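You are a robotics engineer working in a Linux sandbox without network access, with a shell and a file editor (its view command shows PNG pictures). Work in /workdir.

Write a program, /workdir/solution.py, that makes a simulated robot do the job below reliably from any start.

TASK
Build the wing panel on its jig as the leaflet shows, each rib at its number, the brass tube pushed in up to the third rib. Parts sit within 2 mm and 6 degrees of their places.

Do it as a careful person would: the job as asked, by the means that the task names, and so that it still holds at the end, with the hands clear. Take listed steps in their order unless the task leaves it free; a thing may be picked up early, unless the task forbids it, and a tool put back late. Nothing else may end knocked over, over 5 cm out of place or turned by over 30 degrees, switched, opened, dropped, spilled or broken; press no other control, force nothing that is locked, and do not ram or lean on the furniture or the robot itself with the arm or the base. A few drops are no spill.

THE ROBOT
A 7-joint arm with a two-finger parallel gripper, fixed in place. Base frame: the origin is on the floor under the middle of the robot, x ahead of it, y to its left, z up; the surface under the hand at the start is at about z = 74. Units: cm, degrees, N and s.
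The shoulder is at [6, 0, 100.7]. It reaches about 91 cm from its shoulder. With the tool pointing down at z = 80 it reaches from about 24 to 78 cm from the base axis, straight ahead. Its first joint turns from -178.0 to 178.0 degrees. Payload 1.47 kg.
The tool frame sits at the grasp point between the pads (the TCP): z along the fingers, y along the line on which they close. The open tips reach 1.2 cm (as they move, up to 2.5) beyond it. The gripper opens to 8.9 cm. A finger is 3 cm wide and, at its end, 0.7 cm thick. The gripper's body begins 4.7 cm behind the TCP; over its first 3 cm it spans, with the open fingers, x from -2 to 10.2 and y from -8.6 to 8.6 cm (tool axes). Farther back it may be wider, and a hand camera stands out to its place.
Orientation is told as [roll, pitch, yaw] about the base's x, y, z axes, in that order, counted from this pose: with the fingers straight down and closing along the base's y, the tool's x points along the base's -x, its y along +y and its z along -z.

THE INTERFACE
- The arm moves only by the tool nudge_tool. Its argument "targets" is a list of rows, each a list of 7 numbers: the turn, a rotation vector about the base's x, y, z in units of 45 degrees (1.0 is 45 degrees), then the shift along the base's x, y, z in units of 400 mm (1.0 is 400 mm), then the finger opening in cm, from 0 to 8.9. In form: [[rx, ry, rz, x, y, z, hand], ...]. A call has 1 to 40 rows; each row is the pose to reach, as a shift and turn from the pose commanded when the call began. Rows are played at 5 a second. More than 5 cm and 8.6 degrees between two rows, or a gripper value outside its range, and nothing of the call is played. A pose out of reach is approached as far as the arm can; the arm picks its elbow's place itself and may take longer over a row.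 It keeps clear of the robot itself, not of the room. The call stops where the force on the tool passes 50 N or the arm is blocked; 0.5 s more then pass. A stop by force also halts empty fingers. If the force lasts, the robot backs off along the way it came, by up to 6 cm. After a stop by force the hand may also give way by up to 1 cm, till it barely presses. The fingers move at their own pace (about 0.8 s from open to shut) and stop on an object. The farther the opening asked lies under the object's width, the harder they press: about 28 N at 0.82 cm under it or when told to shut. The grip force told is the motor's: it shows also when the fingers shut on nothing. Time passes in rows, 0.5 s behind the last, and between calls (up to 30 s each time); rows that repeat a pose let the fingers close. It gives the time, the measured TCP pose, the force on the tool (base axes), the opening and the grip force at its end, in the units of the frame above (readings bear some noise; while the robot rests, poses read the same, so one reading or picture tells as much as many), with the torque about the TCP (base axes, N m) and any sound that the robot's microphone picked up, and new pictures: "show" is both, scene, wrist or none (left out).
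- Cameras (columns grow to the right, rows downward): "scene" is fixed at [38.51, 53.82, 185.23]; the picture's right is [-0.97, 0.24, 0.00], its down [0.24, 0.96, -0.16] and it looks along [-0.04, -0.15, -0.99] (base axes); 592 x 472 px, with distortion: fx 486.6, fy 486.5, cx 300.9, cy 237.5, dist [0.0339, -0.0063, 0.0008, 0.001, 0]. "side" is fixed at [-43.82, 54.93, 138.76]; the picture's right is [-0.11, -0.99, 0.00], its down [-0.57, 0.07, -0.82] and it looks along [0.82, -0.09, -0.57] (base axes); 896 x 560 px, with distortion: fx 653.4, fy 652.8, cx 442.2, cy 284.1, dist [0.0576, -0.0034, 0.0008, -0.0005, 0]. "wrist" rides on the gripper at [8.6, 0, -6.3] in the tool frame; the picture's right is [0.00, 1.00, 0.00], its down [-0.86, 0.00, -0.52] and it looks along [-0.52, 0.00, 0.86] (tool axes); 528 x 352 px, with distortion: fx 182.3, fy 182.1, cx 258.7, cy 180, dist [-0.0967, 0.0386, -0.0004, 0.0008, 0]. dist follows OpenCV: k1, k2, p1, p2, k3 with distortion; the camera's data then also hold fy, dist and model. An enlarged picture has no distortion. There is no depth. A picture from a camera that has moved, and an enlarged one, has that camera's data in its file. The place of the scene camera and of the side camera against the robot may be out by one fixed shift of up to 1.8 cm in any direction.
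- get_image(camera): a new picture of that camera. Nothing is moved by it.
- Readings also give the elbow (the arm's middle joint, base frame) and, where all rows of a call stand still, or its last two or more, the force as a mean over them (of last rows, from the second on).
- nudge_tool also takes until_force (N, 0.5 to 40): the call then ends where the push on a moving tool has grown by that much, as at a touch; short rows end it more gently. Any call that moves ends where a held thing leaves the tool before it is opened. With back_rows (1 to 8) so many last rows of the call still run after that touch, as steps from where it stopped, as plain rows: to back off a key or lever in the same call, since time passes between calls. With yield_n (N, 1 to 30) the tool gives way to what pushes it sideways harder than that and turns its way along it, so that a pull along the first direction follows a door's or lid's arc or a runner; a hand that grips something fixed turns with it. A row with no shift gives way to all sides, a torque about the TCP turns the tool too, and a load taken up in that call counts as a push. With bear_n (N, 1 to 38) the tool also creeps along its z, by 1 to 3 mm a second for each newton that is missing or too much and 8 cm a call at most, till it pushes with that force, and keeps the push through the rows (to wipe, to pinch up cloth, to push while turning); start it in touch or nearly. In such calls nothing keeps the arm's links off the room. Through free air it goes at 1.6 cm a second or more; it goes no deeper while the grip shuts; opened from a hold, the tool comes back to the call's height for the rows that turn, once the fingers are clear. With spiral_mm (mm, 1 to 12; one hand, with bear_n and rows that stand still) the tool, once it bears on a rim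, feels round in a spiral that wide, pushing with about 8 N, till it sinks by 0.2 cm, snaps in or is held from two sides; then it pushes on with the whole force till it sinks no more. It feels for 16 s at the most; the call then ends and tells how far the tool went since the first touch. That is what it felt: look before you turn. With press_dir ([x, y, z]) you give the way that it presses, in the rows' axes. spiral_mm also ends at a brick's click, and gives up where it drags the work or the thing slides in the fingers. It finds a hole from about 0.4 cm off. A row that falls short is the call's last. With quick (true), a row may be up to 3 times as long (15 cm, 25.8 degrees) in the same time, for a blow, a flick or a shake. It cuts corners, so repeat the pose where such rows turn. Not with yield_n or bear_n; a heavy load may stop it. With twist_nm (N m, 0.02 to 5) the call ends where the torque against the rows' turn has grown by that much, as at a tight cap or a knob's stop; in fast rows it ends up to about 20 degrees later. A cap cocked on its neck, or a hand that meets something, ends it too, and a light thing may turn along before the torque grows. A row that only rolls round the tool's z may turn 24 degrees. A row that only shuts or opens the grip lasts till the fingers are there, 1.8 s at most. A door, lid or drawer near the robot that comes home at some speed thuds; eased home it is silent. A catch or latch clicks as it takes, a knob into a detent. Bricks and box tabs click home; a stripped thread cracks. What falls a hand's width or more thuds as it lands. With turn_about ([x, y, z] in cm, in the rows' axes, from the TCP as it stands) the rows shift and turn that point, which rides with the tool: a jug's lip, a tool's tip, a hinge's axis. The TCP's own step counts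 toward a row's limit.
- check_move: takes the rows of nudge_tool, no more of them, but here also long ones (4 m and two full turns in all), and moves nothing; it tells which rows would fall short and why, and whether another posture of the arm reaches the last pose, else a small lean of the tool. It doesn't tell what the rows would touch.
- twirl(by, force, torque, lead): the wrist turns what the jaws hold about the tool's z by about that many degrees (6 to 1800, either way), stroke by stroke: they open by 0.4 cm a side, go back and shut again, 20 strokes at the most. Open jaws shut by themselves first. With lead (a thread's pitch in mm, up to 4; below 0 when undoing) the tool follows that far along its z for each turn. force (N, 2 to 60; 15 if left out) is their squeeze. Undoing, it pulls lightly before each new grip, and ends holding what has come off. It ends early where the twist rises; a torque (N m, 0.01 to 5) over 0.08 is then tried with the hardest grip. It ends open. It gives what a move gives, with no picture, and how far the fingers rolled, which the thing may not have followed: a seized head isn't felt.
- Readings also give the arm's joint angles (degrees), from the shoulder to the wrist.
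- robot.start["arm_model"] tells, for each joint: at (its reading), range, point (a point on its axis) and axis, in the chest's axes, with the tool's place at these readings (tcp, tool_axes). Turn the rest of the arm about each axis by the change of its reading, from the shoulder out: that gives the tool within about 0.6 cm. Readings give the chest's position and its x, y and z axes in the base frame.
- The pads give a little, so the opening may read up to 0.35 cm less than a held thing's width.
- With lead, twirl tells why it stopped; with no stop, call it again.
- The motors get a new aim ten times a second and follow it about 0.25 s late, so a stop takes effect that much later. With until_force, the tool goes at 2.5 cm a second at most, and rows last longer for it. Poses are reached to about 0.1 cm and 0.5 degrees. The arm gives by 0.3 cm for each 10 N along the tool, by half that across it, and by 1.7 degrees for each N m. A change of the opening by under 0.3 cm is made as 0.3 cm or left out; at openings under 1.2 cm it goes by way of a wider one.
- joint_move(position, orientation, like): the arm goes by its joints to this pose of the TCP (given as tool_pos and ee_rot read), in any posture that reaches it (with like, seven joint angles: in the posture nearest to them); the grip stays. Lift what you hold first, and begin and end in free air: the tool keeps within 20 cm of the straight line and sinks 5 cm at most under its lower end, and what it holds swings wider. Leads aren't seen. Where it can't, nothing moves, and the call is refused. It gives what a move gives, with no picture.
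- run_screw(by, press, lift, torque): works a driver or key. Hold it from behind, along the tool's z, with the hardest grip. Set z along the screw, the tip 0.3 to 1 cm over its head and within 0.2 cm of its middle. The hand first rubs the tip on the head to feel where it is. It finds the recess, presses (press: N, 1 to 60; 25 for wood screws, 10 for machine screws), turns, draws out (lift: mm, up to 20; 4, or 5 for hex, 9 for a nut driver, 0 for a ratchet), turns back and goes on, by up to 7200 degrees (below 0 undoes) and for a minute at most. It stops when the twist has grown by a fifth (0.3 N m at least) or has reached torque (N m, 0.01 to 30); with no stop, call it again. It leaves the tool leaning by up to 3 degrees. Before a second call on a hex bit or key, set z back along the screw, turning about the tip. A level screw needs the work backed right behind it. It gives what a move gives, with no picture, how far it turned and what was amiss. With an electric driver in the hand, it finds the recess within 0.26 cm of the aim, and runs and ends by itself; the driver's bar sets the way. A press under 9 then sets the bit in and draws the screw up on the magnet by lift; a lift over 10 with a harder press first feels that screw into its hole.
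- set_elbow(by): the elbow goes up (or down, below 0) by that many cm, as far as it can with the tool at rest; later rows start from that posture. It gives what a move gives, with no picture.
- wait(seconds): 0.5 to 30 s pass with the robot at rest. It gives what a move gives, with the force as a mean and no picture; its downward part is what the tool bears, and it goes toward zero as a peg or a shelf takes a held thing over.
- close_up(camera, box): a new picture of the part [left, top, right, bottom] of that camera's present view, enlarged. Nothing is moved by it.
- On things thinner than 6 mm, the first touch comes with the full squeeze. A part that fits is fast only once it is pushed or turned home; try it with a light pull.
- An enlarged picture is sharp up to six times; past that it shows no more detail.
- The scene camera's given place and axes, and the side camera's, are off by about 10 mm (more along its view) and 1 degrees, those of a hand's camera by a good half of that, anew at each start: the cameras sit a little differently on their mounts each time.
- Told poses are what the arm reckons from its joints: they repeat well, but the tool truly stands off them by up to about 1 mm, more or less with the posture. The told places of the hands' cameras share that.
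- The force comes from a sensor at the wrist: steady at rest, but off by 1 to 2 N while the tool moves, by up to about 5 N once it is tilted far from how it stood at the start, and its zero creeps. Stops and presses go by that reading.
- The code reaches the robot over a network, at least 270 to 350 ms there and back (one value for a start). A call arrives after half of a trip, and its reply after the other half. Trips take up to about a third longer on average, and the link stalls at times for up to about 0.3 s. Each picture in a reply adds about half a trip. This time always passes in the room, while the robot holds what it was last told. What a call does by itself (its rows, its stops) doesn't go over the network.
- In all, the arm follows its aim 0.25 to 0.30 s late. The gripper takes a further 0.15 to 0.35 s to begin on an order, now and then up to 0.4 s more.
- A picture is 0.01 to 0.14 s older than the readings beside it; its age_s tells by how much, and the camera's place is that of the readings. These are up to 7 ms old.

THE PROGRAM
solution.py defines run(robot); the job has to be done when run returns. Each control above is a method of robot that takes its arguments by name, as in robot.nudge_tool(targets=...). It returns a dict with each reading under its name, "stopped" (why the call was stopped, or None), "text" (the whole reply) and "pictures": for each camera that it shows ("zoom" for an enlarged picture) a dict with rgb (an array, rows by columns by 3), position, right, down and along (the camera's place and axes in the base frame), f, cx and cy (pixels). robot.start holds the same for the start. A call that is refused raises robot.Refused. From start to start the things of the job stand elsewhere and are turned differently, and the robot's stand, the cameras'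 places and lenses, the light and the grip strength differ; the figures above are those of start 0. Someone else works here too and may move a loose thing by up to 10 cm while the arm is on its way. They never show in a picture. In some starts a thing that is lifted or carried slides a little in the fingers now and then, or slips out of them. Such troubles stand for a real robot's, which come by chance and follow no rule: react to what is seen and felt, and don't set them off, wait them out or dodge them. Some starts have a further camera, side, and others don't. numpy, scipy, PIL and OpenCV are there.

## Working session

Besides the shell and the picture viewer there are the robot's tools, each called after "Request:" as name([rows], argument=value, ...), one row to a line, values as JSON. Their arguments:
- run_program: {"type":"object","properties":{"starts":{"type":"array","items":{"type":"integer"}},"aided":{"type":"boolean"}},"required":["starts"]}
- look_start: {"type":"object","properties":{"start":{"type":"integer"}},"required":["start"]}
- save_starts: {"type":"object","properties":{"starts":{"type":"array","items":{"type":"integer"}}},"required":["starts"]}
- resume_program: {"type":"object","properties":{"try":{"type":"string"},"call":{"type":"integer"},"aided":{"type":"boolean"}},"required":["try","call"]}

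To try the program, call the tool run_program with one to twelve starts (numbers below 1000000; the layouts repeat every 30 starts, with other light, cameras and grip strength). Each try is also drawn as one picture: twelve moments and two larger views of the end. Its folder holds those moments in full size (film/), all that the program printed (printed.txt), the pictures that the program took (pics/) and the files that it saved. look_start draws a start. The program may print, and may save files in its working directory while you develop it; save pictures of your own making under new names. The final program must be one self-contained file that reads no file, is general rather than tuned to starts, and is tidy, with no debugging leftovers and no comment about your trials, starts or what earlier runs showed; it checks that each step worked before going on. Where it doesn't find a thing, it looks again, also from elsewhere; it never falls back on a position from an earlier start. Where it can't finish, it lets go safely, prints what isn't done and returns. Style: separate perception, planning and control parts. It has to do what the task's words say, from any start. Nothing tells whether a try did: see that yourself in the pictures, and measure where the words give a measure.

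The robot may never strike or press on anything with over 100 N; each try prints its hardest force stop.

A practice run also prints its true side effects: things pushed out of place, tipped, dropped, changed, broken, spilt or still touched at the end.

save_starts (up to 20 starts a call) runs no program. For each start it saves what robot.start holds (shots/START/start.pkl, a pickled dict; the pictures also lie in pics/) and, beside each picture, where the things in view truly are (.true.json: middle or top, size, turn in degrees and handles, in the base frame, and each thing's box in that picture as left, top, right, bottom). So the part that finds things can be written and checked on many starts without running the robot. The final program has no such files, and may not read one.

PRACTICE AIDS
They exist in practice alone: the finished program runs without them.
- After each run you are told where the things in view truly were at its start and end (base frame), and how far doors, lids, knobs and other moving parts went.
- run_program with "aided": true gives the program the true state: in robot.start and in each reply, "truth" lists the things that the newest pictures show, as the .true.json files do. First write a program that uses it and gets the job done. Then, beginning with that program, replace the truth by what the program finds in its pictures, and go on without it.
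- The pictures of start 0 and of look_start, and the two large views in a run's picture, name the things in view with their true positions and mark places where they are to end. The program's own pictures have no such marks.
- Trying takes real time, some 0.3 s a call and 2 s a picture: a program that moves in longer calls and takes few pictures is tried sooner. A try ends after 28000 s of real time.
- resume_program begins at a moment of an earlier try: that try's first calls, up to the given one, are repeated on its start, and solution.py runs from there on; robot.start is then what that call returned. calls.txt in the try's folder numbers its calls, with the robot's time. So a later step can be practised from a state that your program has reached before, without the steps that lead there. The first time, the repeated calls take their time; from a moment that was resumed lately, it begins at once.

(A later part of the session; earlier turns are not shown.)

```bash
def raised(tool, height):
    return shift(z=height) @ tool


@dataclass
class Grasp:
    grip: np.ndarray        # the tool's pose in the part's frame
    width: float
    cost: float = 0.0
    opening: float = 0.0    # on the way down
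    escape: np.ndarray = None   # a level shift that frees the part before it is lifted


def pinch(tips, axes, width, cost=0.0):
    return Grasp(shift(*tips) @ axes @ shift(z=-finger_reach(width)), width, cost)


def seating_grasps(part):
    """The grasps with which a part can be put in its place."""
    if part.kind == "rib":
        return [pinch((0, y, 0.3 + 1.55 * np.sin(np.radians(lean))), hand(90, lean), RIB_THICKNESS, lean / 20 + abs(y - 2.7) / 4)
                for lean in range(0, 45, 5) for y in (2.7, 3.4, 2.2, 4.5)]
    if part.kind == "tube":
        return [pinch((-6.2, 0, -0.35), hand(180), 0.6)]
    if part.kind == "mount":
        return [pinch((x, 0, z), hand(heading), 2.0, abs(x) + abs(z + 0.1))
                for heading in (180, 0) for x in (0, 0.35, -0.35) for z in (-0.1, 0.15)]
    if part.kind == "servo":
        return [pinch((x, 0, 0.2), hand(heading), 1.2, abs(x)) for heading in (180, 0) for x in (0, 0.35, -0.35)]
    side = part.shape.most[1] * 2
    return [pinch((x, 0, -side / 2 - depth), hand(heading), side, abs(x) / 8 + (heading == 0) * 0.1 + 0.2 - depth)
            for heading in (180, 0) for x in (0, RIB_PITCH, -RIB_PITCH) for depth in (0.15, 0.0)]


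def nearest_twin(part, frame):
    """Of the poses that look alike for this part, the one most like its seat's."""
    if part.kind in ("rib", "servo"):
        return frame
    rolls = {"mount": (0,), "tube": range(0, 360, 15)}.get(part.kind, range(0, 360, 90))
    twins = [frame @ turn("z", yaw) @ turn("x", roll) for yaw in (0, 180) for roll in rolls]
    return min(twins, key=lambda twin: gap(twin, part.seat)[1])


def seat_error(part, frame):
    """How far a pose is from the part's seat: the largest shift of its middle or ends, and the angle."""
    frame = nearest_twin(part, frame)
    middle = (part.shape.least + part.shape.most) / 2
    half = (part.shape.most - part.shape.least) / 2
    marks = middle + np.outer((-1, 0, 1), half * (half == half.max()))
    return np.linalg.norm(carry(frame, marks) - carry(part.seat, marks), axis=1).max(), gap(frame, part.seat)[1]


class Planner:
    """Chooses views, grasps and ways, from the arm's build and from what stands on the table."""

    def __init__(self, model, shoulder, parts):
        points, axes = np.array(model["point"]), np.array(model["axis"])
        self.span = np.linalg.norm(points[3] - points[1]) + np.linalg.norm(points[5] - points[3])
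        offset = np.array(model["tcp"]) - points[5]
        self.hand_length = abs(offset @ axes[6])
        self.wrist_offset = np.linalg.norm(np.cross(offset, axes[6]))
        self.shoulder, self.parts = shoulder, parts

    def twist(self, tool):
        """The tool's heading against the direction in which the arm points."""
        return wrap(split_heading(tool)[0] - bearing(tool[:3, 3] - self.shoulder))

    def reaches(self, tool):
        flange = carry(tool, (0, 0, -self.hand_length))
        inward = self.shoulder - flange
        wrist = flange + self.wrist_offset * unit(inward - (inward @ tool[:3, 2]) * tool[:3, 2])
        stretch = np.linalg.norm(wrist - self.shoulder)
        return 20 < stretch < self.span - 1.3 and abs(self.twist(tool)) < 160

    def aloft(self, tool, opening, load=None):
        """The pose raised, if need be, to where the hand and its load pass over everything."""
        bodies = gripper_bodies(tool, opening) + ([(load[0], tool @ load[1])] if load else [])
        return raised(tool, max(0.0, SAFE_HEIGHT - lowest(bodies)))

    def way(self, start, twist, goal, opening, load=None):
        """Poses from `start`, where the wrist has the given twist, over everything to above the goal."""
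        ends = [self.aloft(tool, opening, load) for tool in (start, goal)]
        twists = (twist, self.twist(goal))
        headings = [bearing(tool[:3, 3] - self.shoulder) + angle for tool, angle in zip(ends, twists)]
        headings = [near + wrap(split_heading(tool)[0] - near) for tool, near in zip(ends, headings)]
        tilts = [split_heading(tool)[1] for tool in ends]
        count = 2 + int(max(gap(*ends)[0] / 8, abs(headings[1] - headings[0]) / 15))
        for bow in (0, -4, 4, -8, -14):
            poses = []
            for share in np.linspace(0, 1, count):
                place = ends[0][:3, 3] * (1 - share) + ends[1][:3, 3] * share + (0, bow * np.sin(np.pi * share), 0)
                tilt = motion(np.r_[0, 0, 0, tilts[0] * (1 - share) + tilts[1] * share])
                tool = shift(*place) @ tilt @ hand(headings[0] * (1 - share) + headings[1] * share)
                poses.append(self.aloft(tool, opening, load))
            if all(clearance(gripper_bodies(tool, opening), [(KEEP_OUT, np.eye(4))]) > 0.3 for tool in poses[1:-1]):
                break
        return poses

    def viewpoint(self, mount, target, headings, distance, leans=(0,)):
        """A free pose from which the camera looks at the target, for the first heading that has one."""
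        for heading, lean, extra in itertools.product(headings, (*leans, 15, 30), (0, 4)):
            axes = hand(heading, lean)
            tool = self.aloft(shift(*(target - carry(axes @ mount, (0, 0, distance + extra)))) @ axes, 8.9)
            if self.reaches(tool) and clearance(gripper_bodies(tool, 4), [(KEEP_OUT, np.eye(4))]) > 0.5:
                return tool
        return None

    def room(self, part, tool, opening):
        """The gap that the gripper keeps to everything but the part, on its way straight down."""
        others = surroundings(self.parts, part)
        return min(clearance(gripper_bodies(raised(tool, height), opening), others, 0.5) for height in (0, 0.7, 1.5, 3))

    def widest_opening(self, part, tool, width, spare):
        """The opening that leaves most room on both sides of the fingers, and that room."""
        options = [(min(extra / 2, self.room(part, tool, width + extra)), width + extra) for extra in spare]
        room, opening = max(options)
        return opening, room

    def escape(self, part, grasp):
        """A level shift after which the part can be lifted straight up, or None."""
        loose = [(other.shape, other.pose) for other in self.parts if other is not part and other.pose is not None]
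        solid = loose + FURNITURE[:2]

        def free(offset, heights, bodies, least):
            return all(clearance([(part.shape, raised(shift(*offset) @ part.pose, height))], bodies) > least
                       for height in heights)

        if part.kind not in ("mount", "servo") or free(np.zeros(3), np.arange(0.5, 3, 0.4), loose, 0.05):
            return np.zeros(3)
        for length, heading in itertools.product(np.arange(1, 8, 0.75), range(0, 360, 15)):
            offset = turn("z", heading)[:3, 0] * length
            if free(offset, np.arange(0, 3, 0.4), solid, 0.25) and all(
                    free(offset * share, (0,), solid, 0.0)
                    and self.room(part, shift(*offset * share) @ part.pose @ grasp.grip, grasp.width) > 0.1
                    for share in np.linspace(0, 1, 2 + int(length * 2))[1:]):
                return offset
        return None

    def best_grasp(self, part, grasps, goal=None):
        """The best of the grasps that is free where the part lies and, if given, at its goal."""
        best, best_cost = None, np.inf
        for grasp in sorted(grasps, key=lambda grasp: grasp.cost):
            tools = [frame @ grasp.grip for frame in (part.pose, goal) if frame is not None]
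            if grasp.cost >= best_cost or tools[0][2, 2] > -0.5:
                continue
            if not all(self.reaches(tool) and self.reaches(raised(tool, 6)) for tool in tools):
                continue
            grasp.opening, room = self.widest_opening(part, tools[0], grasp.width, (1.3, 0.9, 0.6, 0.4))
            if goal is not None:
                room = min(room, self.widest_opening(part, tools[1], grasp.width, (0.5,))[1] + 0.1)
            cost = grasp.cost + 6 * max(0.0, 0.3 - room)
            if room > 0.08 and cost < best_cost:
                grasp.escape = self.escape(part, grasp)
                if grasp.escape is not None:
                    best, best_cost = grasp, cost
        return best


E
cat > src/60_control.py <<'E'
# ======================================================================================
# Control
# ======================================================================================

class Arm:
    """Moves the tool through poses given in the board's frame."""

    def __init__(self, robot):
        self.robot = robot
        self.board = np.eye(4)                  # the board's pose in the base frame
        self._read(robot.start)
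        self.home = pose(self._measured[:3, 3], Rotation.from_matrix(
            np.transpose(np.dot(robot.start["arm_model"]["tool_axes"], robot.start["chest axes"]))).as_matrix())
        self._aim = self.home
        self.opening = self.width

    def _read(self, reply):
        axes = Rotation.from_euler("xyz", reply["ee_rot"], degrees=True).as_matrix() @ np.diag([-1.0, 1.0, -1.0])
        self._measured = pose(reply["tool_pos"], axes)
        self._force = np.array(reply.get("mean force", reply["wrist_force"]), float)
        self.width = reply["grip_width"]
        self.wrist_angle = reply["joint angles"][-1]

    @property
    def tool(self):
        return inverse(self.board) @ self._measured

    @property
    def aim(self):
        return inverse(self.board) @ self._aim

    @property
    def force(self):
        return self._force @ self.board[:3, :3]

    def _play(self, goals, **options):
        """Plays one row for each pose. Tells whether they ran to their end."""
        rows = []
        for goal in goals:
            spin = Rotation.from_matrix(goal[:3, :3] @ self._aim[:3, :3].T).as_rotvec(degrees=True)
            rows.append([float(value) for value in (*spin / 45, *(goal[:3, 3] - self._aim[:3, 3]) / 40, self.opening)])
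        reply = self.robot.nudge_tool(targets=rows, **options)
        self._read(reply)
        short = any(key.startswith("out of reach") for key in reply)
        if short or reply["stopped"] or "stopped" in reply["text"]:
            self._aim = self._measured
            if short:
                raise Trouble("the arm does not reach there")
            if "left the tool" in reply["text"]:
                raise Trouble("it slipped out of the fingers")
            return False
        self._aim = goals[-1]
        return True

    def follow(self, poses, stride=4.0, guard=None, rest=1):
        """Goes through the poses in rows of `stride` cm. With a guard it stops at a touch of that
        force and returns False."""
        goals, last = [], self._aim
        for goal in poses:
            goal = self.board @ goal
            distance, angle = gap(last, goal)
            count = int(np.ceil(max(distance / stride, angle / min(8.0, 4 * stride), 0.01)))
            goals += [blend(last, goal, (k + 1) / count) for k in range(count)]
            last = goal
        goals += [last] * rest
        while goals:
            count = next((k for k, goal in enumerate(goals[:40]) if gap(self._aim, goal)[1] > 165), 40)
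            if not self._play(goals[:count], **({"until_force": guard} if guard else {})):
                if guard:
                    return False
                raise Trouble("the arm was stopped on its way")
            goals = goals[count:]
        return True

    def settle(self, goal, stride=2.0):
        """Goes to a pose in free air, and takes out what is left of the error."""
        self.follow([goal], stride)
        for _ in range(2):
            distance, angle = gap(self.tool, goal)
            if distance < 0.07 and angle < 0.2:
                break
            self._aim = self._measured
            self.follow([goal], stride)

    def set_fingers(self, opening):
        self.opening = float(np.clip(opening, 0, 8.9))
        self._play([self._aim] * 3)
        for _ in range(3):
            before = self.width
            if abs(self.width - self.opening) < 0.1:
                break
            self._play([self._aim] * 2)
            if abs(self.width - before) < 0.06:
                break


E
cat > src/70_job.py <<'E'
# ======================================================================================
# The job
# ======================================================================================

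LOOSE_REGION = (8.0, 58.0, -18.5, 22.0)
GOOD_MATCH = 0.45

# How far a part may have shifted in the fingers, in its own axes.
PLAY_IN_FINGERS = {"rib": (0.04, 0.3, 0.25, 3, 0.3, 0.3), "spar": (0.25, 0.04, 0.15, 0.3, 1.5, 0.3),
                   "stringer": (0.25, 0.04, 0.15, 0.3, 1.5, 0.3), "tube": (0.2, 0.04, 0.15, 0, 2, 0.3),
                   "mount": (0.25, 0.04, 0.2, 0.5, 5, 0.5), "servo": (0.25, 0.04, 0.2, 0.5, 5, 0.5)}


class Job:
    def __init__(self, robot):
        self.robot = robot
        self.arm = Arm(robot)
        self.eye = Eye(robot, self.arm)
        self.parts = make_parts()
        model = robot.start["arm_model"]
        self.base_shoulder = np.array(robot.start["chest position"]) + model["point"][1]
        self.planner = Planner(model, self.base_shoulder, self.parts)
        self.held = None        # the part in the fingers
        self.hold = None        # its pose in the tool's frame

    # ---------------------------------------------------------------- moving about

    def set_board(self, board):
        self.arm.board = board
        self.planner.shoulder = carry(inverse(board), self.base_shoulder)

    def travel(self, goal):
        """Goes up, across and down to above the goal, or to the goal if that is high enough."""
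        arm = self.arm
        twist = wrap(self.planner.twist(arm.aim) + arm.wrist_angle) - arm.wrist_angle
        load = (self.held.shape, self.hold) if self.held else None
        poses = self.planner.way(arm.aim, twist, goal, min(arm.width, 2.0), load)
        if poses[0][2, 3] > arm.aim[2, 3] + 0.3:
            arm.follow(poses[:1], 1.5, rest=0)
        arm.follow(poses, 3.0 if load else 4.5)

    def look_from(self, target, headings, distance, leans=(0,)):
        tool = self.planner.viewpoint(self.eye.mount, np.array(target, float), headings, distance, leans)
        if tool is not None:
            self.travel(tool)
        return tool is not None

    # ---------------------------------------------------------------- finding the jig

    def sight_jig(self):
        """Brings the camera over the jig and corrects the board's pose by what it sees."""
        views = [View(picture) for picture in self.robot.start["pictures"].values()]
        for distance in (30, 38, 34):
            self.set_board(find_board(views))
            self.look_from((0, 4, JIG_TOP), (90,), distance)
            view = self.eye.wide()
            fit = find_jig(view, np.eye(4))
            if fit.match > GOOD_MATCH:
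                self.set_board(self.arm.board @ shift(*fit.pose[:3, 3]) @ turn("z", bearing(fit.pose[:3, 0])))
                return
            view.camera = view.told
            views = [view, View(self.robot.get_image(camera="scene")["pictures"]["scene"])]
        raise Trouble("the jig was not found")

    def calibrate(self):
        """Finds the board's exact pose and how the camera sits on the hand."""
        arm = self.arm
        arm.set_fingers(0)
        sightings = []
        for x, heading, lean in ((0, 180, 0), (6, 135, 0), (0, 90, 15), (-6, 45, 0), (0, 0, 0), (0, 90, 0)):
            if self.look_from((x, 6.5, JIG_TOP), (heading,), 21, (lean,)):
                view = self.eye.wide()
                fit = find_jig(view, np.eye(4))
                if fit.match > GOOD_MATCH:
                    sightings.append((view, fit.pose))
        if len(sightings) < 4:
            raise Trouble("the jig was not seen clearly enough")
        above = shift(0, 7, JIG_TOP + finger_reach(0) + 2) @ hand(90)
        self.travel(above)
        arm.follow([above], 0.5, guard=4)
        if arm.follow([raised(above, -4)], 0.12, guard=3):
            raise Trouble("the jig's top was not felt")
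        level = arm.tool[2, 3] - finger_reach(0) - JIG_TOP
        self.eye.mount, correction = calibrate(sightings, self.eye.mount, level)
        self.set_board(arm.board @ correction)

    def register(self, views):
        """Moves views taken from one pose so that the jig in them lies at its place. Returns
        the jig's pose as the arm's readings have it."""
        bodies = [(part.shape, part.pose) for part in self.parts if part.pose is not None]
        if self.held:
            bodies.append((self.held.shape, views[0].tool @ self.hold))
        fit = fit_shape(views, JIG, np.eye(4), (0.08, 0.08, 0.03, 0.04, 0.04, 0.15), bodies)
        return fit.pose if fit.match > 0.4 else np.eye(4)

    # ---------------------------------------------------------------- finding the parts

    def of_kind(self, *kinds):
        return [part for part in self.parts if part.kind in kinds]

    def survey_ribs(self):
        sightings = {}
        for stands in np.reshape(STANDS, (-1, 2)):
            middle = stands.mean()
            if self.look_from((middle, 6, 1.8), (0, 20) if middle < 0 else (180, 160), 19, (-10,)):
                view = self.eye.close([(x, y, z) for x in stands for y in (-3, 15) for z in (0.6, 3)], 0.5)
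                sightings.update({x: [view] for x in stands})
        for rib, frame in name_ribs(sightings, self.of_kind("rib")).items():
            rib.pose = frame

    def survey_rods(self):
        self.look_from((0, -11, RACK_TOP), (90,), 21, (20,))
        wide = self.eye.wide()
        ends = [self.eye.close([(x * side, y, 1.5) for x in (11, 19.5) for y in (-16, -5)], 0.5) for side in (-1, 1)]
        for kind, guess in reversed(scan_rack(wide)):
            part = next((part for part in self.of_kind(kind) if part.pose is None), None)
            if part:
                fit = fit_shape(ends, part.shape, guess, (0.4, 0.15, 0.04, 0, 0.1, 0.7), FURNITURE)
                if fit.match > 0.35:
                    part.pose = fit.pose

    def survey_tube(self):
        tube, = self.of_kind("tube")
        guess = shift(-32, -11, 1.4)
        self.look_from(guess[:3, 3], (90, 45), 17)
        view = self.eye.close(carry(guess, tube.shape.corners), 1.5)
        fit = fit_shape([view], tube.shape, guess, (0.6, 0.1, 0.04, 0, 0.2, 0.5), FURNITURE)
        if fit.match > GOOD_MATCH:
            tube.pose = fit.pose

    def examine(self, blob, parts):
        """Looks at a blob from two sides and gives its pose to the part that it turns out to be."""
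        views = []
        for headings in ((90, 135, 45, 180), (180, 0, 215)):
            if self.look_from(blob.place, headings, 17):
                views.append(self.eye.close(blob.place, max(3.6, blob.length / 2 + 1)))
        for leaning, part in itertools.product((False, True), parts):
            bodies = surroundings(self.parts, part)
            fit = best_pose(views, part.shape, resting_poses(part, blob, leaning), bodies, 1.8)
            if fit.match > (0.5 if leaning else 0.58):
                part.pose = nearest_twin(part, fit.pose)
                return

    def search_loose(self):
        """Looks for the mount and the servo."""
        x0, x1, y0, y1 = LOOSE_REGION
        for target, headings in (((24, 0, 0), (90,)), ((43, 0, 0), (90,)), ((22, -6, 0), (180,)), ((44, 0, 0), (10,))):
            missing = [part for part in self.of_kind("mount", "servo") if part.pose is None]
            if not missing or not self.look_from(target, headings, 32, (20,)):
                continue
            view = self.eye.close([(target[0] + dx, y, 0) for dx in (-14, 14) for y in (y0, y1)])
            for blob in sorted(foreign_blobs(view, surroundings(self.parts), LOOSE_REGION), key=lambda blob: -blob.area):
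                likely = [part for part in missing if part.pose is None and (part.kind == "servo") == (blob.blue > 0.2)]
                if likely and blob.length < 9:
                    self.examine(blob, likely)

    def survey(self):
        self.survey_rods()
        self.survey_tube()
        self.survey_ribs()
        self.search_loose()

    # ---------------------------------------------------------------- handling

    def views_of(self, part, frame):
        """Enlarged pictures of a part at or under the fingers."""
        points = carry(frame, part.shape.points[::5])
        if part.kind in ("mount", "servo"):
            return [self.eye.close(points)]
        ahead = carry(inverse(self.arm.tool), points)[:, 0]
        groups = [points[ahead > 1.5], points[ahead < 1.5] if part.kind != "rib" else points[ahead < 0]]
        return [self.eye.close(group, 0.5) for group in groups if len(group)]

    def pick(self, part, grasp):
        arm = self.arm
        tool = part.pose @ grasp.grip
        self.travel(tool)
        arm.set_fingers(max(grasp.opening, 2.5))
        spread = (0.15, 0.15, 0.04, 0.2, 0.2, 0.3) if part.kind not in ("mount", "servo") else (0.2, 0.2, 0.1, 2, 2, 3)
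        fit = fit_shape(self.views_of(part, part.pose), part.shape, part.pose, spread, surroundings(self.parts, part))
        if fit.match < 0.35:
            part.pose = None
            raise Trouble("it is no longer where it was")
        part.pose = fit.pose
        tool = part.pose @ grasp.grip
        arm.set_fingers(grasp.opening)
        arm.settle(raised(tool, 3.2))
        if not arm.follow([tool], 0.4, guard=4):
            raise Trouble("the fingers met something")
        arm.set_fingers(0)
        if abs(arm.width - grasp.width) > 0.2:
            arm.set_fingers(grasp.opening)
            raise Trouble("the fingers missed it")
        self.held, self.hold = part, inverse(arm.tool) @ part.pose
        self.hold[1, 3] = inverse(grasp.grip)[1, 3]
        part.pose = None
        if grasp.escape.any():
            arm.follow([shift(*grasp.escape) @ arm.aim], 0.3)
        arm.follow([raised(arm.aim, 1.2)], 0.4, rest=0)

    def measure_hold(self):
        """Measures how the held part sits in the fingers. Returns the jig's pose from the same spot."""
        part = self.held
        views = self.views_of(part, self.arm.tool @ self.hold)
        tool = views[0].tool
        fit = fit_shape(views, part.shape, tool @ self.hold, PLAY_IN_FINGERS[part.kind])
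        if fit.match < 0.3:
            raise Trouble("it was not seen in the fingers")
        self.hold = inverse(tool) @ fit.pose
        return self.register([self.eye.wide()])

    def let_go(self):
        arm, part = self.arm, self.held
        opening, _ = self.planner.widest_opening(part, arm.tool, arm.width, (1.0, 0.7, 0.45))
        part.pose, self.held = arm.tool @ self.hold, None
        arm.set_fingers(opening)

    def lower_into_seat(self, part):
        arm = self.arm
        self.travel(part.seat @ inverse(self.hold))
        jig = self.measure_hold()
        goal = jig @ part.seat @ inverse(self.hold)
        start = {"rib": 1.1, "mount": 2.2, "servo": 1.8}.get(part.kind, 1.9 if part.name == "rear stringer" else 1.2)
        arm.settle(raised(goal, start))
        arm.follow([raised(goal, -0.6)], 0.15, guard=6)
        return arm.tool[2, 3] - goal[2, 3]

    def insert_tube(self, part):
        arm = self.arm
        before = shift(x=station(0) - station(2) - 0.6)
        goal = before @ part.seat @ inverse(self.hold)
        self.travel(goal)
        arm.settle(goal)
        jig = self.measure_hold()
        goal = jig @ part.seat @ inverse(self.hold)
        arm.settle(before @ goal)
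        arm.follow([shift(x=-1.2) @ goal], 0.15, guard=4)
        return goal[0, 3] - arm.tool[0, 3]

    def inspect(self, part):
        """Measures a placed part against the jig."""
        x, y, z = part.seat[:3, 3]
        spots = {"rib": [((x, y + 3, z + 1), (115,))], "tube": [((-14, y, z), (90,))],
                 "mount": [((x, y, z), (100,))], "servo": [((x, y, z), (100,))]}
        views = []
        for target, headings in spots.get(part.kind, [((side * 12, y, z), (90,)) for side in (-1, 1)]):
            self.look_from(target, headings, 17)
            wide = self.eye.wide()
            points = carry(part.seat, part.shape.points)
            close = self.eye.close(points[np.linalg.norm(points - target, axis=1) < 11])
            close.camera = inverse(self.register([wide])) @ close.camera
            views.append(close)
        fit = fit_shape(views, part.shape, part.seat, (0.15, 0.15, 0.15, 1, 0.5, 0.5), surroundings(self.parts, part))
        part.pose = fit.pose
        return fit

    def install(self, part):
        grasp = self.planner.best_grasp(part, seating_grasps(part), part.seat)
        if grasp is None:
            raise Trouble("no grasp")
        self.pick(part, grasp)
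        left = self.insert_tube(part) if part.kind == "tube" else self.lower_into_seat(part)
        self.let_go()
        fit = self.inspect(part)
        print(part.name, "left", round(left, 2), np.round(seat_error(part, fit.pose), 2), round(fit.match, 2))


E
cat > dev/hook.py <<'E'

# ---------------- development harness (not part of the final program)
import pickle as _pk, os as _os, sys as _sys, time as _time
np.set_printoptions(suppress=True, linewidth=220, precision=2)
class Spy:
    def __init__(s, robot, n=0):
        s._r = robot; s.start = robot.start; s.Refused = robot.Refused; s.n = n; s.clock = 0; s.last = None
    def __getattr__(s, name):
        f = getattr(s._r, name)
        def call(**kw):
            r = f(**kw); s.n += 1; s.last = r; s.clock = r.get('clock', s.clock)
            for l in r['text'].split('\n'):
                if ('stopped' in l and 'as much as was asked' not in l) or 'sound' in l or 'heard' in l or 'reach' in l: dbg('  !!', l[:160])
            return r
        return call
_log = open('debug.txt', 'w'); _spy = None; _fits = []
def dbg(*a): print(f'[{_spy.n if _spy else 0}]', *a, file=_log, flush=True)
def _pv(v):
    if not hasattr(v, 'vid'):
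        _pv.k = getattr(_pv, 'k', 0) + 1; v.vid = _pv.k
        _os.makedirs('views', exist_ok=True); np.save(f'views/{v.vid}.npy', v.image.astype(np.uint8))
    d = {k: x for k, x in v.__dict__.items() if k not in ('image', 'screens')}
    d['screens'] = [(_sn(s), f) for s, f in v.screens]
    return d
_names = {}
def _sn(s):
    for k, x in globals().items():
        if x is s: return k
    return _names.get(id(s), '?')
_fit0 = fit_shape
def fit_shape(views, shape, guess, spread, bodies=(), search=True):
    f = _fit0(views, shape, guess, spread, bodies, search); who = _sys._getframe(1).f_code.co_name
    if who not in ('find_jig', 'name_ribs', 'best_pose', '<listcomp>'):
        _fits.append(dict(who=who, views=[_pv(v) for v in views], shape=_sn(shape), guess=guess, spread=spread, bodies=[(_sn(s), x) for s, x in bodies], pose=f.pose))
        dbg(f'  fit#{len(_fits)-1}', who, _sn(shape), 'd', step_of(inverse(guess) @ f.pose), 'm', round(f.match, 2), f.count)
    return f
_bp0 = best_pose
def best_pose(views, shape, guesses, bodies, reach):
    t = _time.process_time(); f = _bp0(views, shape, guesses, bodies, reach)
    _fits.append(dict(who='best', views=[_pv(v) for v in views], shape=_sn(shape), guess=f.pose, guesses=guesses, spread=None, bodies=[(_sn(s), x) for s, x in bodies], pose=f.pose))
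    dbg(f'  fit#{len(_fits)-1} best', _sn(shape), step_of(f.pose), 'm', round(f.match, 2), f.count, 't', round(_time.process_time() - t, 1)); return f
_fb0 = foreign_blobs
def foreign_blobs(view, bodies, region):
    b = _fb0(view, bodies, region)
    _fits.append(dict(who='blobs', views=[_pv(view)], region=region, bodies=[(_sn(s), x) for s, x in bodies]))
    dbg(f'  fit#{len(_fits)-1} blobs', *[f'{x.place} L{x.length:.1f} A{x.area:.1f} b{x.blue:.1f};' for x in b]); return b
_fo0 = Arm.follow
def _follow(s, poses, stride=4.0, guard=None, rest=1, **kw):
    r = _fo0(s, poses, stride, guard, rest, **kw)
    if guard or np.abs(s.force).max() > 2.5: dbg('  move', 'ok' if r else 'TOUCH', 'at', s.tool[:3, 3], 'togo', poses[-1][:3, 3] - s.tool[:3, 3], 'f', s.force.round(1), 'w', s.width)
    return r
Arm.follow = _follow
_se0 = Arm.settle
def _settle(s, goal, *a, **k):
    n = _spy.n; _se0(s, goal, *a, **k); dbg('  settle', _spy.n - n, step_of(inverse(goal) @ s.tool))
Arm.settle = _settle
def checkpoint(job, tag):
    a = job.arm
    _pk.dump(dict(n=_spy.n, start=job.robot.start, board=a.board, aim=a._aim, opening=a.opening, mount=job.eye.mount, last=_spy.last,
                  poses=[p.pose for p in job.parts], held=job.parts.index(job.held) if job.held else None, hold=job.hold), open(f'cp_{tag}.pkl', 'wb'))
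    dbg('CHECKPOINT', tag, 'clock', _spy.clock); _pk.dump(_fits, open('fits.pkl', 'wb'))
def make_job(robot, cp=None):
    global _spy
    _spy = Spy(robot)
    if cp:
        d = _pk.load(open('/workdir/runs/' + cp + '.pkl', 'rb')); now = robot.start; _spy.start = d['start']; _spy.n = d['n']
    job = Job(_spy)
    for p in job.parts: _names.setdefault(id(p.shape), p.name)
    if cp:
        job.set_board(d['board']); job.arm._aim = d['aim']; job.arm.opening = d['opening']; job.eye.mount = d['mount']
        job.arm._read(now if 'tool_pos' in now else robot.wait(seconds=0.5)); _spy.n += 'tool_pos' not in now
        for p, x in zip(job.parts, d['poses']): p.pose = x
        if d['held'] is not None: job.held, job.hold = job.parts[d['held']], d['hold']
    return job
def show_state(job):
    dbg('board', step_of(job.arm.board), 'mount', step_of(inverse(job.eye.told_mount) @ job.eye.mount))
    for p in job.parts: dbg('   ', p.name, None if p.pose is None else step_of(p.pose))
E
cat > dev/e1.py <<'E'
def run(robot):
    job = make_job(robot)
    try:
        job.sight_jig(); job.calibrate(); checkpoint(job, 'cal')
        job.survey(); show_state(job); checkpoint(job, 'survey')
        for k, part in enumerate(job.parts):
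            dbg('==', part.name)
            try: job.install(part)
            except Trouble as t:
                print(part.name, 'TROUBLE', t); dbg('TROUBLE', t); break
            checkpoint(job, str(k))
    finally:
        checkpoint(job, 'end')
E
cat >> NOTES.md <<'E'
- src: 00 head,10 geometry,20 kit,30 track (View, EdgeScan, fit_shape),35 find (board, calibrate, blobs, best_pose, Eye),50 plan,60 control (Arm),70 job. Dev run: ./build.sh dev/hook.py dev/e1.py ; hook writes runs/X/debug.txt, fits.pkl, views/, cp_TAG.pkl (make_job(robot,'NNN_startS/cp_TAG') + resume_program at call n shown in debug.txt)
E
./build.sh dev/hook.py dev/e1.py; python3 -c "import ast;ast.parse(open('solution.py').read())"
```

```text
(no output)
```

Request:
run_program(starts=[4])

```text
start 4: the program crashed; ended at 88 s after 38 calls; force stops 0; side effects: none; picture: runs/008_start4/film.png
truly, at the start (base frame, cm): panel rib middle [48.5, 27.8, 77.3], turned -45.0 degrees; panel rib middle [4.8, 70.9, 77.3], turned -45.0 degrees; panel rib middle [-2.8, 78.0, 77.3], turned -45.0 degrees; panel rib middle [55.1, 19.6, 77.3], turned -45.0 degrees; panel rib middle [7.7, 66.4, 77.3], turned -45.0 degrees; panel rib middle [50.9, 22.8, 77.3], turned -45.0 degrees; panel rib middle [-0.2, 73.3, 77.3], turned -45.0 degrees; panel rib middle [43.0, 29.6, 77.3], turned -45.0 degrees; spruce spar middle [11.9, 34.5, 77.0], turned -45.0 degrees; spruce spar middle [14.1, 36.7, 77.0], turned -45.0 degrees; carbon stringer middle [16.3, 38.9, 76.9], turned -45.0 degrees; carbon stringer middle [18.4, 41.1, 76.9], turned -45.0 degrees; servo mount middle [49.4, 11.2, 76.0], turned 131.0 degrees; aileron servo middle [38.3, 16.0, 76.9], turned 150.0 degrees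; joiner tube middle [-7.8, 60.1, 76.9], turned -45.0 degrees; wing jig middle [27.2, 49.9, 77.1], turned -45.0 degrees
truly, at the end (base frame, cm): panel rib middle [48.5, 27.8, 77.3], turned -45.0 degrees; panel rib middle [4.8, 70.9, 77.3], turned -45.0 degrees; panel rib middle [-2.8, 78.0, 77.3], turned -45.0 degrees; panel rib middle [55.1, 19.6, 77.3], turned -45.0 degrees; panel rib middle [7.7, 66.4, 77.3], turned -45.0 degrees; panel rib middle [50.9, 22.8, 77.3], turned -45.0 degrees; panel rib middle [-0.2, 73.3, 77.3], turned -45.0 degrees; panel rib middle [43.0, 29.6, 77.3], turned -45.0 degrees; spruce spar middle [11.9, 34.5, 77.0], turned -45.0 degrees; spruce spar middle [14.1, 36.7, 77.0], turned -45.0 degrees; carbon stringer middle [16.3, 38.9, 76.9], turned -45.0 degrees; carbon stringer middle [18.4, 41.1, 76.9], turned -45.0 degrees; servo mount middle [49.4, 11.2, 76.0], turned 131.0 degrees; aileron servo middle [38.3, 16.0, 76.9], turned 150.0 degrees; joiner tube middle [-7.8, 60.1, 76.9], turned -45.0 degrees; club t-shirt middle [78.4, 33.9, 77.5], its own corners (two of the hem, then the upper outer ends) [[72.4, 28.5, 74.2], [76.5, 35.2, 74.1], [86.5, 28.1, 74.1], [69.0, 34.8, 74.3]], the middle of its top edge [88.6, 36.6, 74.2], 17% lying open
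Traceback (most recent call last):
  File "solution.py", line 1402, in run
    job.survey(); show_state(job); checkpoint(job, 'survey')
    ~~~~~~~~~~^^
  File "solution.py", line 1214, in survey
    self.search_loose()
    ~~~~~~~~~~~~~~~~~^^
  File "solution.py", line 1208, in search_loose
    self.examine(blob, likely)
    ~~~~~~~~~~~~^^^^^^^^^^^^^^
  File "solution.py", line 1192, in examine
    fit = best_pose(views, part.shape, resting_poses(part, blob, leaning), bodies, 1.8)
                                       ~~~~~~~~~~~~~^^^^^^^^^^^^^^^^^^^^^
  File "solution.py", line 738, in resting_poses
    for dx, dy in ((2, 2), (2, -2), (-2, 2), (-2, -2))} if leaning else {ground}
                                                                        ^^^^^^^^
TypeError: unhashable type: 'numpy.ndarray'
```

```bash
cd /workdir && ls -la . src dev runs && wc -l src/*.py && cat build.sh
```

```text
.:
total 120
drwxr-xr-x  9 agent agent  4096 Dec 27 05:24 .
drwxr-xr-x 22 root  root   4096 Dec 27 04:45 ..
-rwxr-xr-x  1 agent agent    86 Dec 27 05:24 build.sh
drwxr-xr-x  2 agent agent  4096 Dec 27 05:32 dev
drwxr-xr-x  2 agent agent  4096 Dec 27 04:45 pics
drwxr-xr-x  9 agent agent  4096 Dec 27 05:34 runs
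drwxr-xr-x 12 agent agent  4096 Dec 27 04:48 shots
-rw-r--r--  1 agent agent 67952 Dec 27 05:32 solution.py
drwxr-xr-x  2 agent agent  4096 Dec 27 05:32 src
drwxr-xr-x  3 agent agent  4096 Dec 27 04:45 start0
-rw-r--r--  1 agent agent  1311 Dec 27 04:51 tr.py
drwxr-xr-x  2 agent agent  4096 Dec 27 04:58 v

dev:
total 124
drwxr-xr-x 2 agent agent  4096 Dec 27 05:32 .
drwxr-xr-x 9 agent agent  4096 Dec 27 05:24 ..
-rw-r--r-- 1 agent agent  1560 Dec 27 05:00 an.py
-rw-r--r-- 1 agent agent  2737 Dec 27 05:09 ba0.py
-rw-r--r-- 1 agent agent  5067 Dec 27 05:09 base.py
-rw-r--r-- 1 agent agent   480 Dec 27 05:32 e1.py
-rw-r--r-- 1 agent agent   256 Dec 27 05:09 he0.npy
-rw-r--r-- 1 agent agent  4549 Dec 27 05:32 hook.py
-rw-r--r-- 1 agent agent 62923 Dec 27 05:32 lib.py
-rw-r--r-- 1 agent agent   587 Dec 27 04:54 mont.py
-rw-r--r-- 1 agent agent  1190 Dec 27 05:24 t1.py
-rw-r--r-- 1 agent agent  1493 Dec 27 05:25 t2.py
-rw-r--r-- 1 agent agent   977 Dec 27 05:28 t3.py
-rw-r--r-- 1 agent agent   977 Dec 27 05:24 viz.py

runs:
total 36
drwxr-xr-x 9 agent agent 4096 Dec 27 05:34 .
drwxr-xr-x 9 agent agent 4096 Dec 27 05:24 ..
drwxr-xr-x 4 agent agent 4096 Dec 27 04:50 002_start0
drwxr-xr-x 4 agent agent 4096 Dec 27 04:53 003_start0
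drwxr-xr-x 4 agent agent 4096 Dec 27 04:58 004_start0
drwxr-xr-x 4 agent agent 4096 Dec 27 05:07 005_start0
drwxr-xr-x 4 agent agent 4096 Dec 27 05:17 006_start0
drwxr-xr-x 3 agent agent 4096 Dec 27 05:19 007_start0
drwxr-xr-x 5 agent agent 4096 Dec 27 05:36 008_start4

src:
total 88
drwxr-xr-x 2 agent agent  4096 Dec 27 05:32 .
drwxr-xr-x 9 agent agent  4096 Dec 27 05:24 ..
-rw-r--r-- 1 agent agent   804 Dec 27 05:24 00_head.py
-rw-r--r-- 1 agent agent  8442 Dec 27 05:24 10_geometry.py
-rw-r--r-- 1 agent agent  7801 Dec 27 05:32 20_kit.py
-rw-r--r-- 1 agent agent  8794 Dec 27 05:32 30_track.py
-rw-r--r-- 1 agent agent 10967 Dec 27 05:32 35_find.py
-rw-r--r-- 1 agent agent  9323 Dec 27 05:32 50_plan.py
-rw-r--r-- 1 agent agent  3965 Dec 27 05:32 60_control.py
-rw-r--r-- 1 agent agent 12827 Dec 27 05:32 70_job.py
   25 src/00_head.py
  197 src/10_geometry.py
  175 src/20_kit.py
  159 src/30_track.py
  219 src/35_find.py
  182 src/50_plan.py
   96 src/60_control.py
  267 src/70_job.py
 1320 total
#!/bin/bash
cd /workdir; cat src/*.py > dev/lib.py; cat dev/lib.py "$@" > solution.py
```

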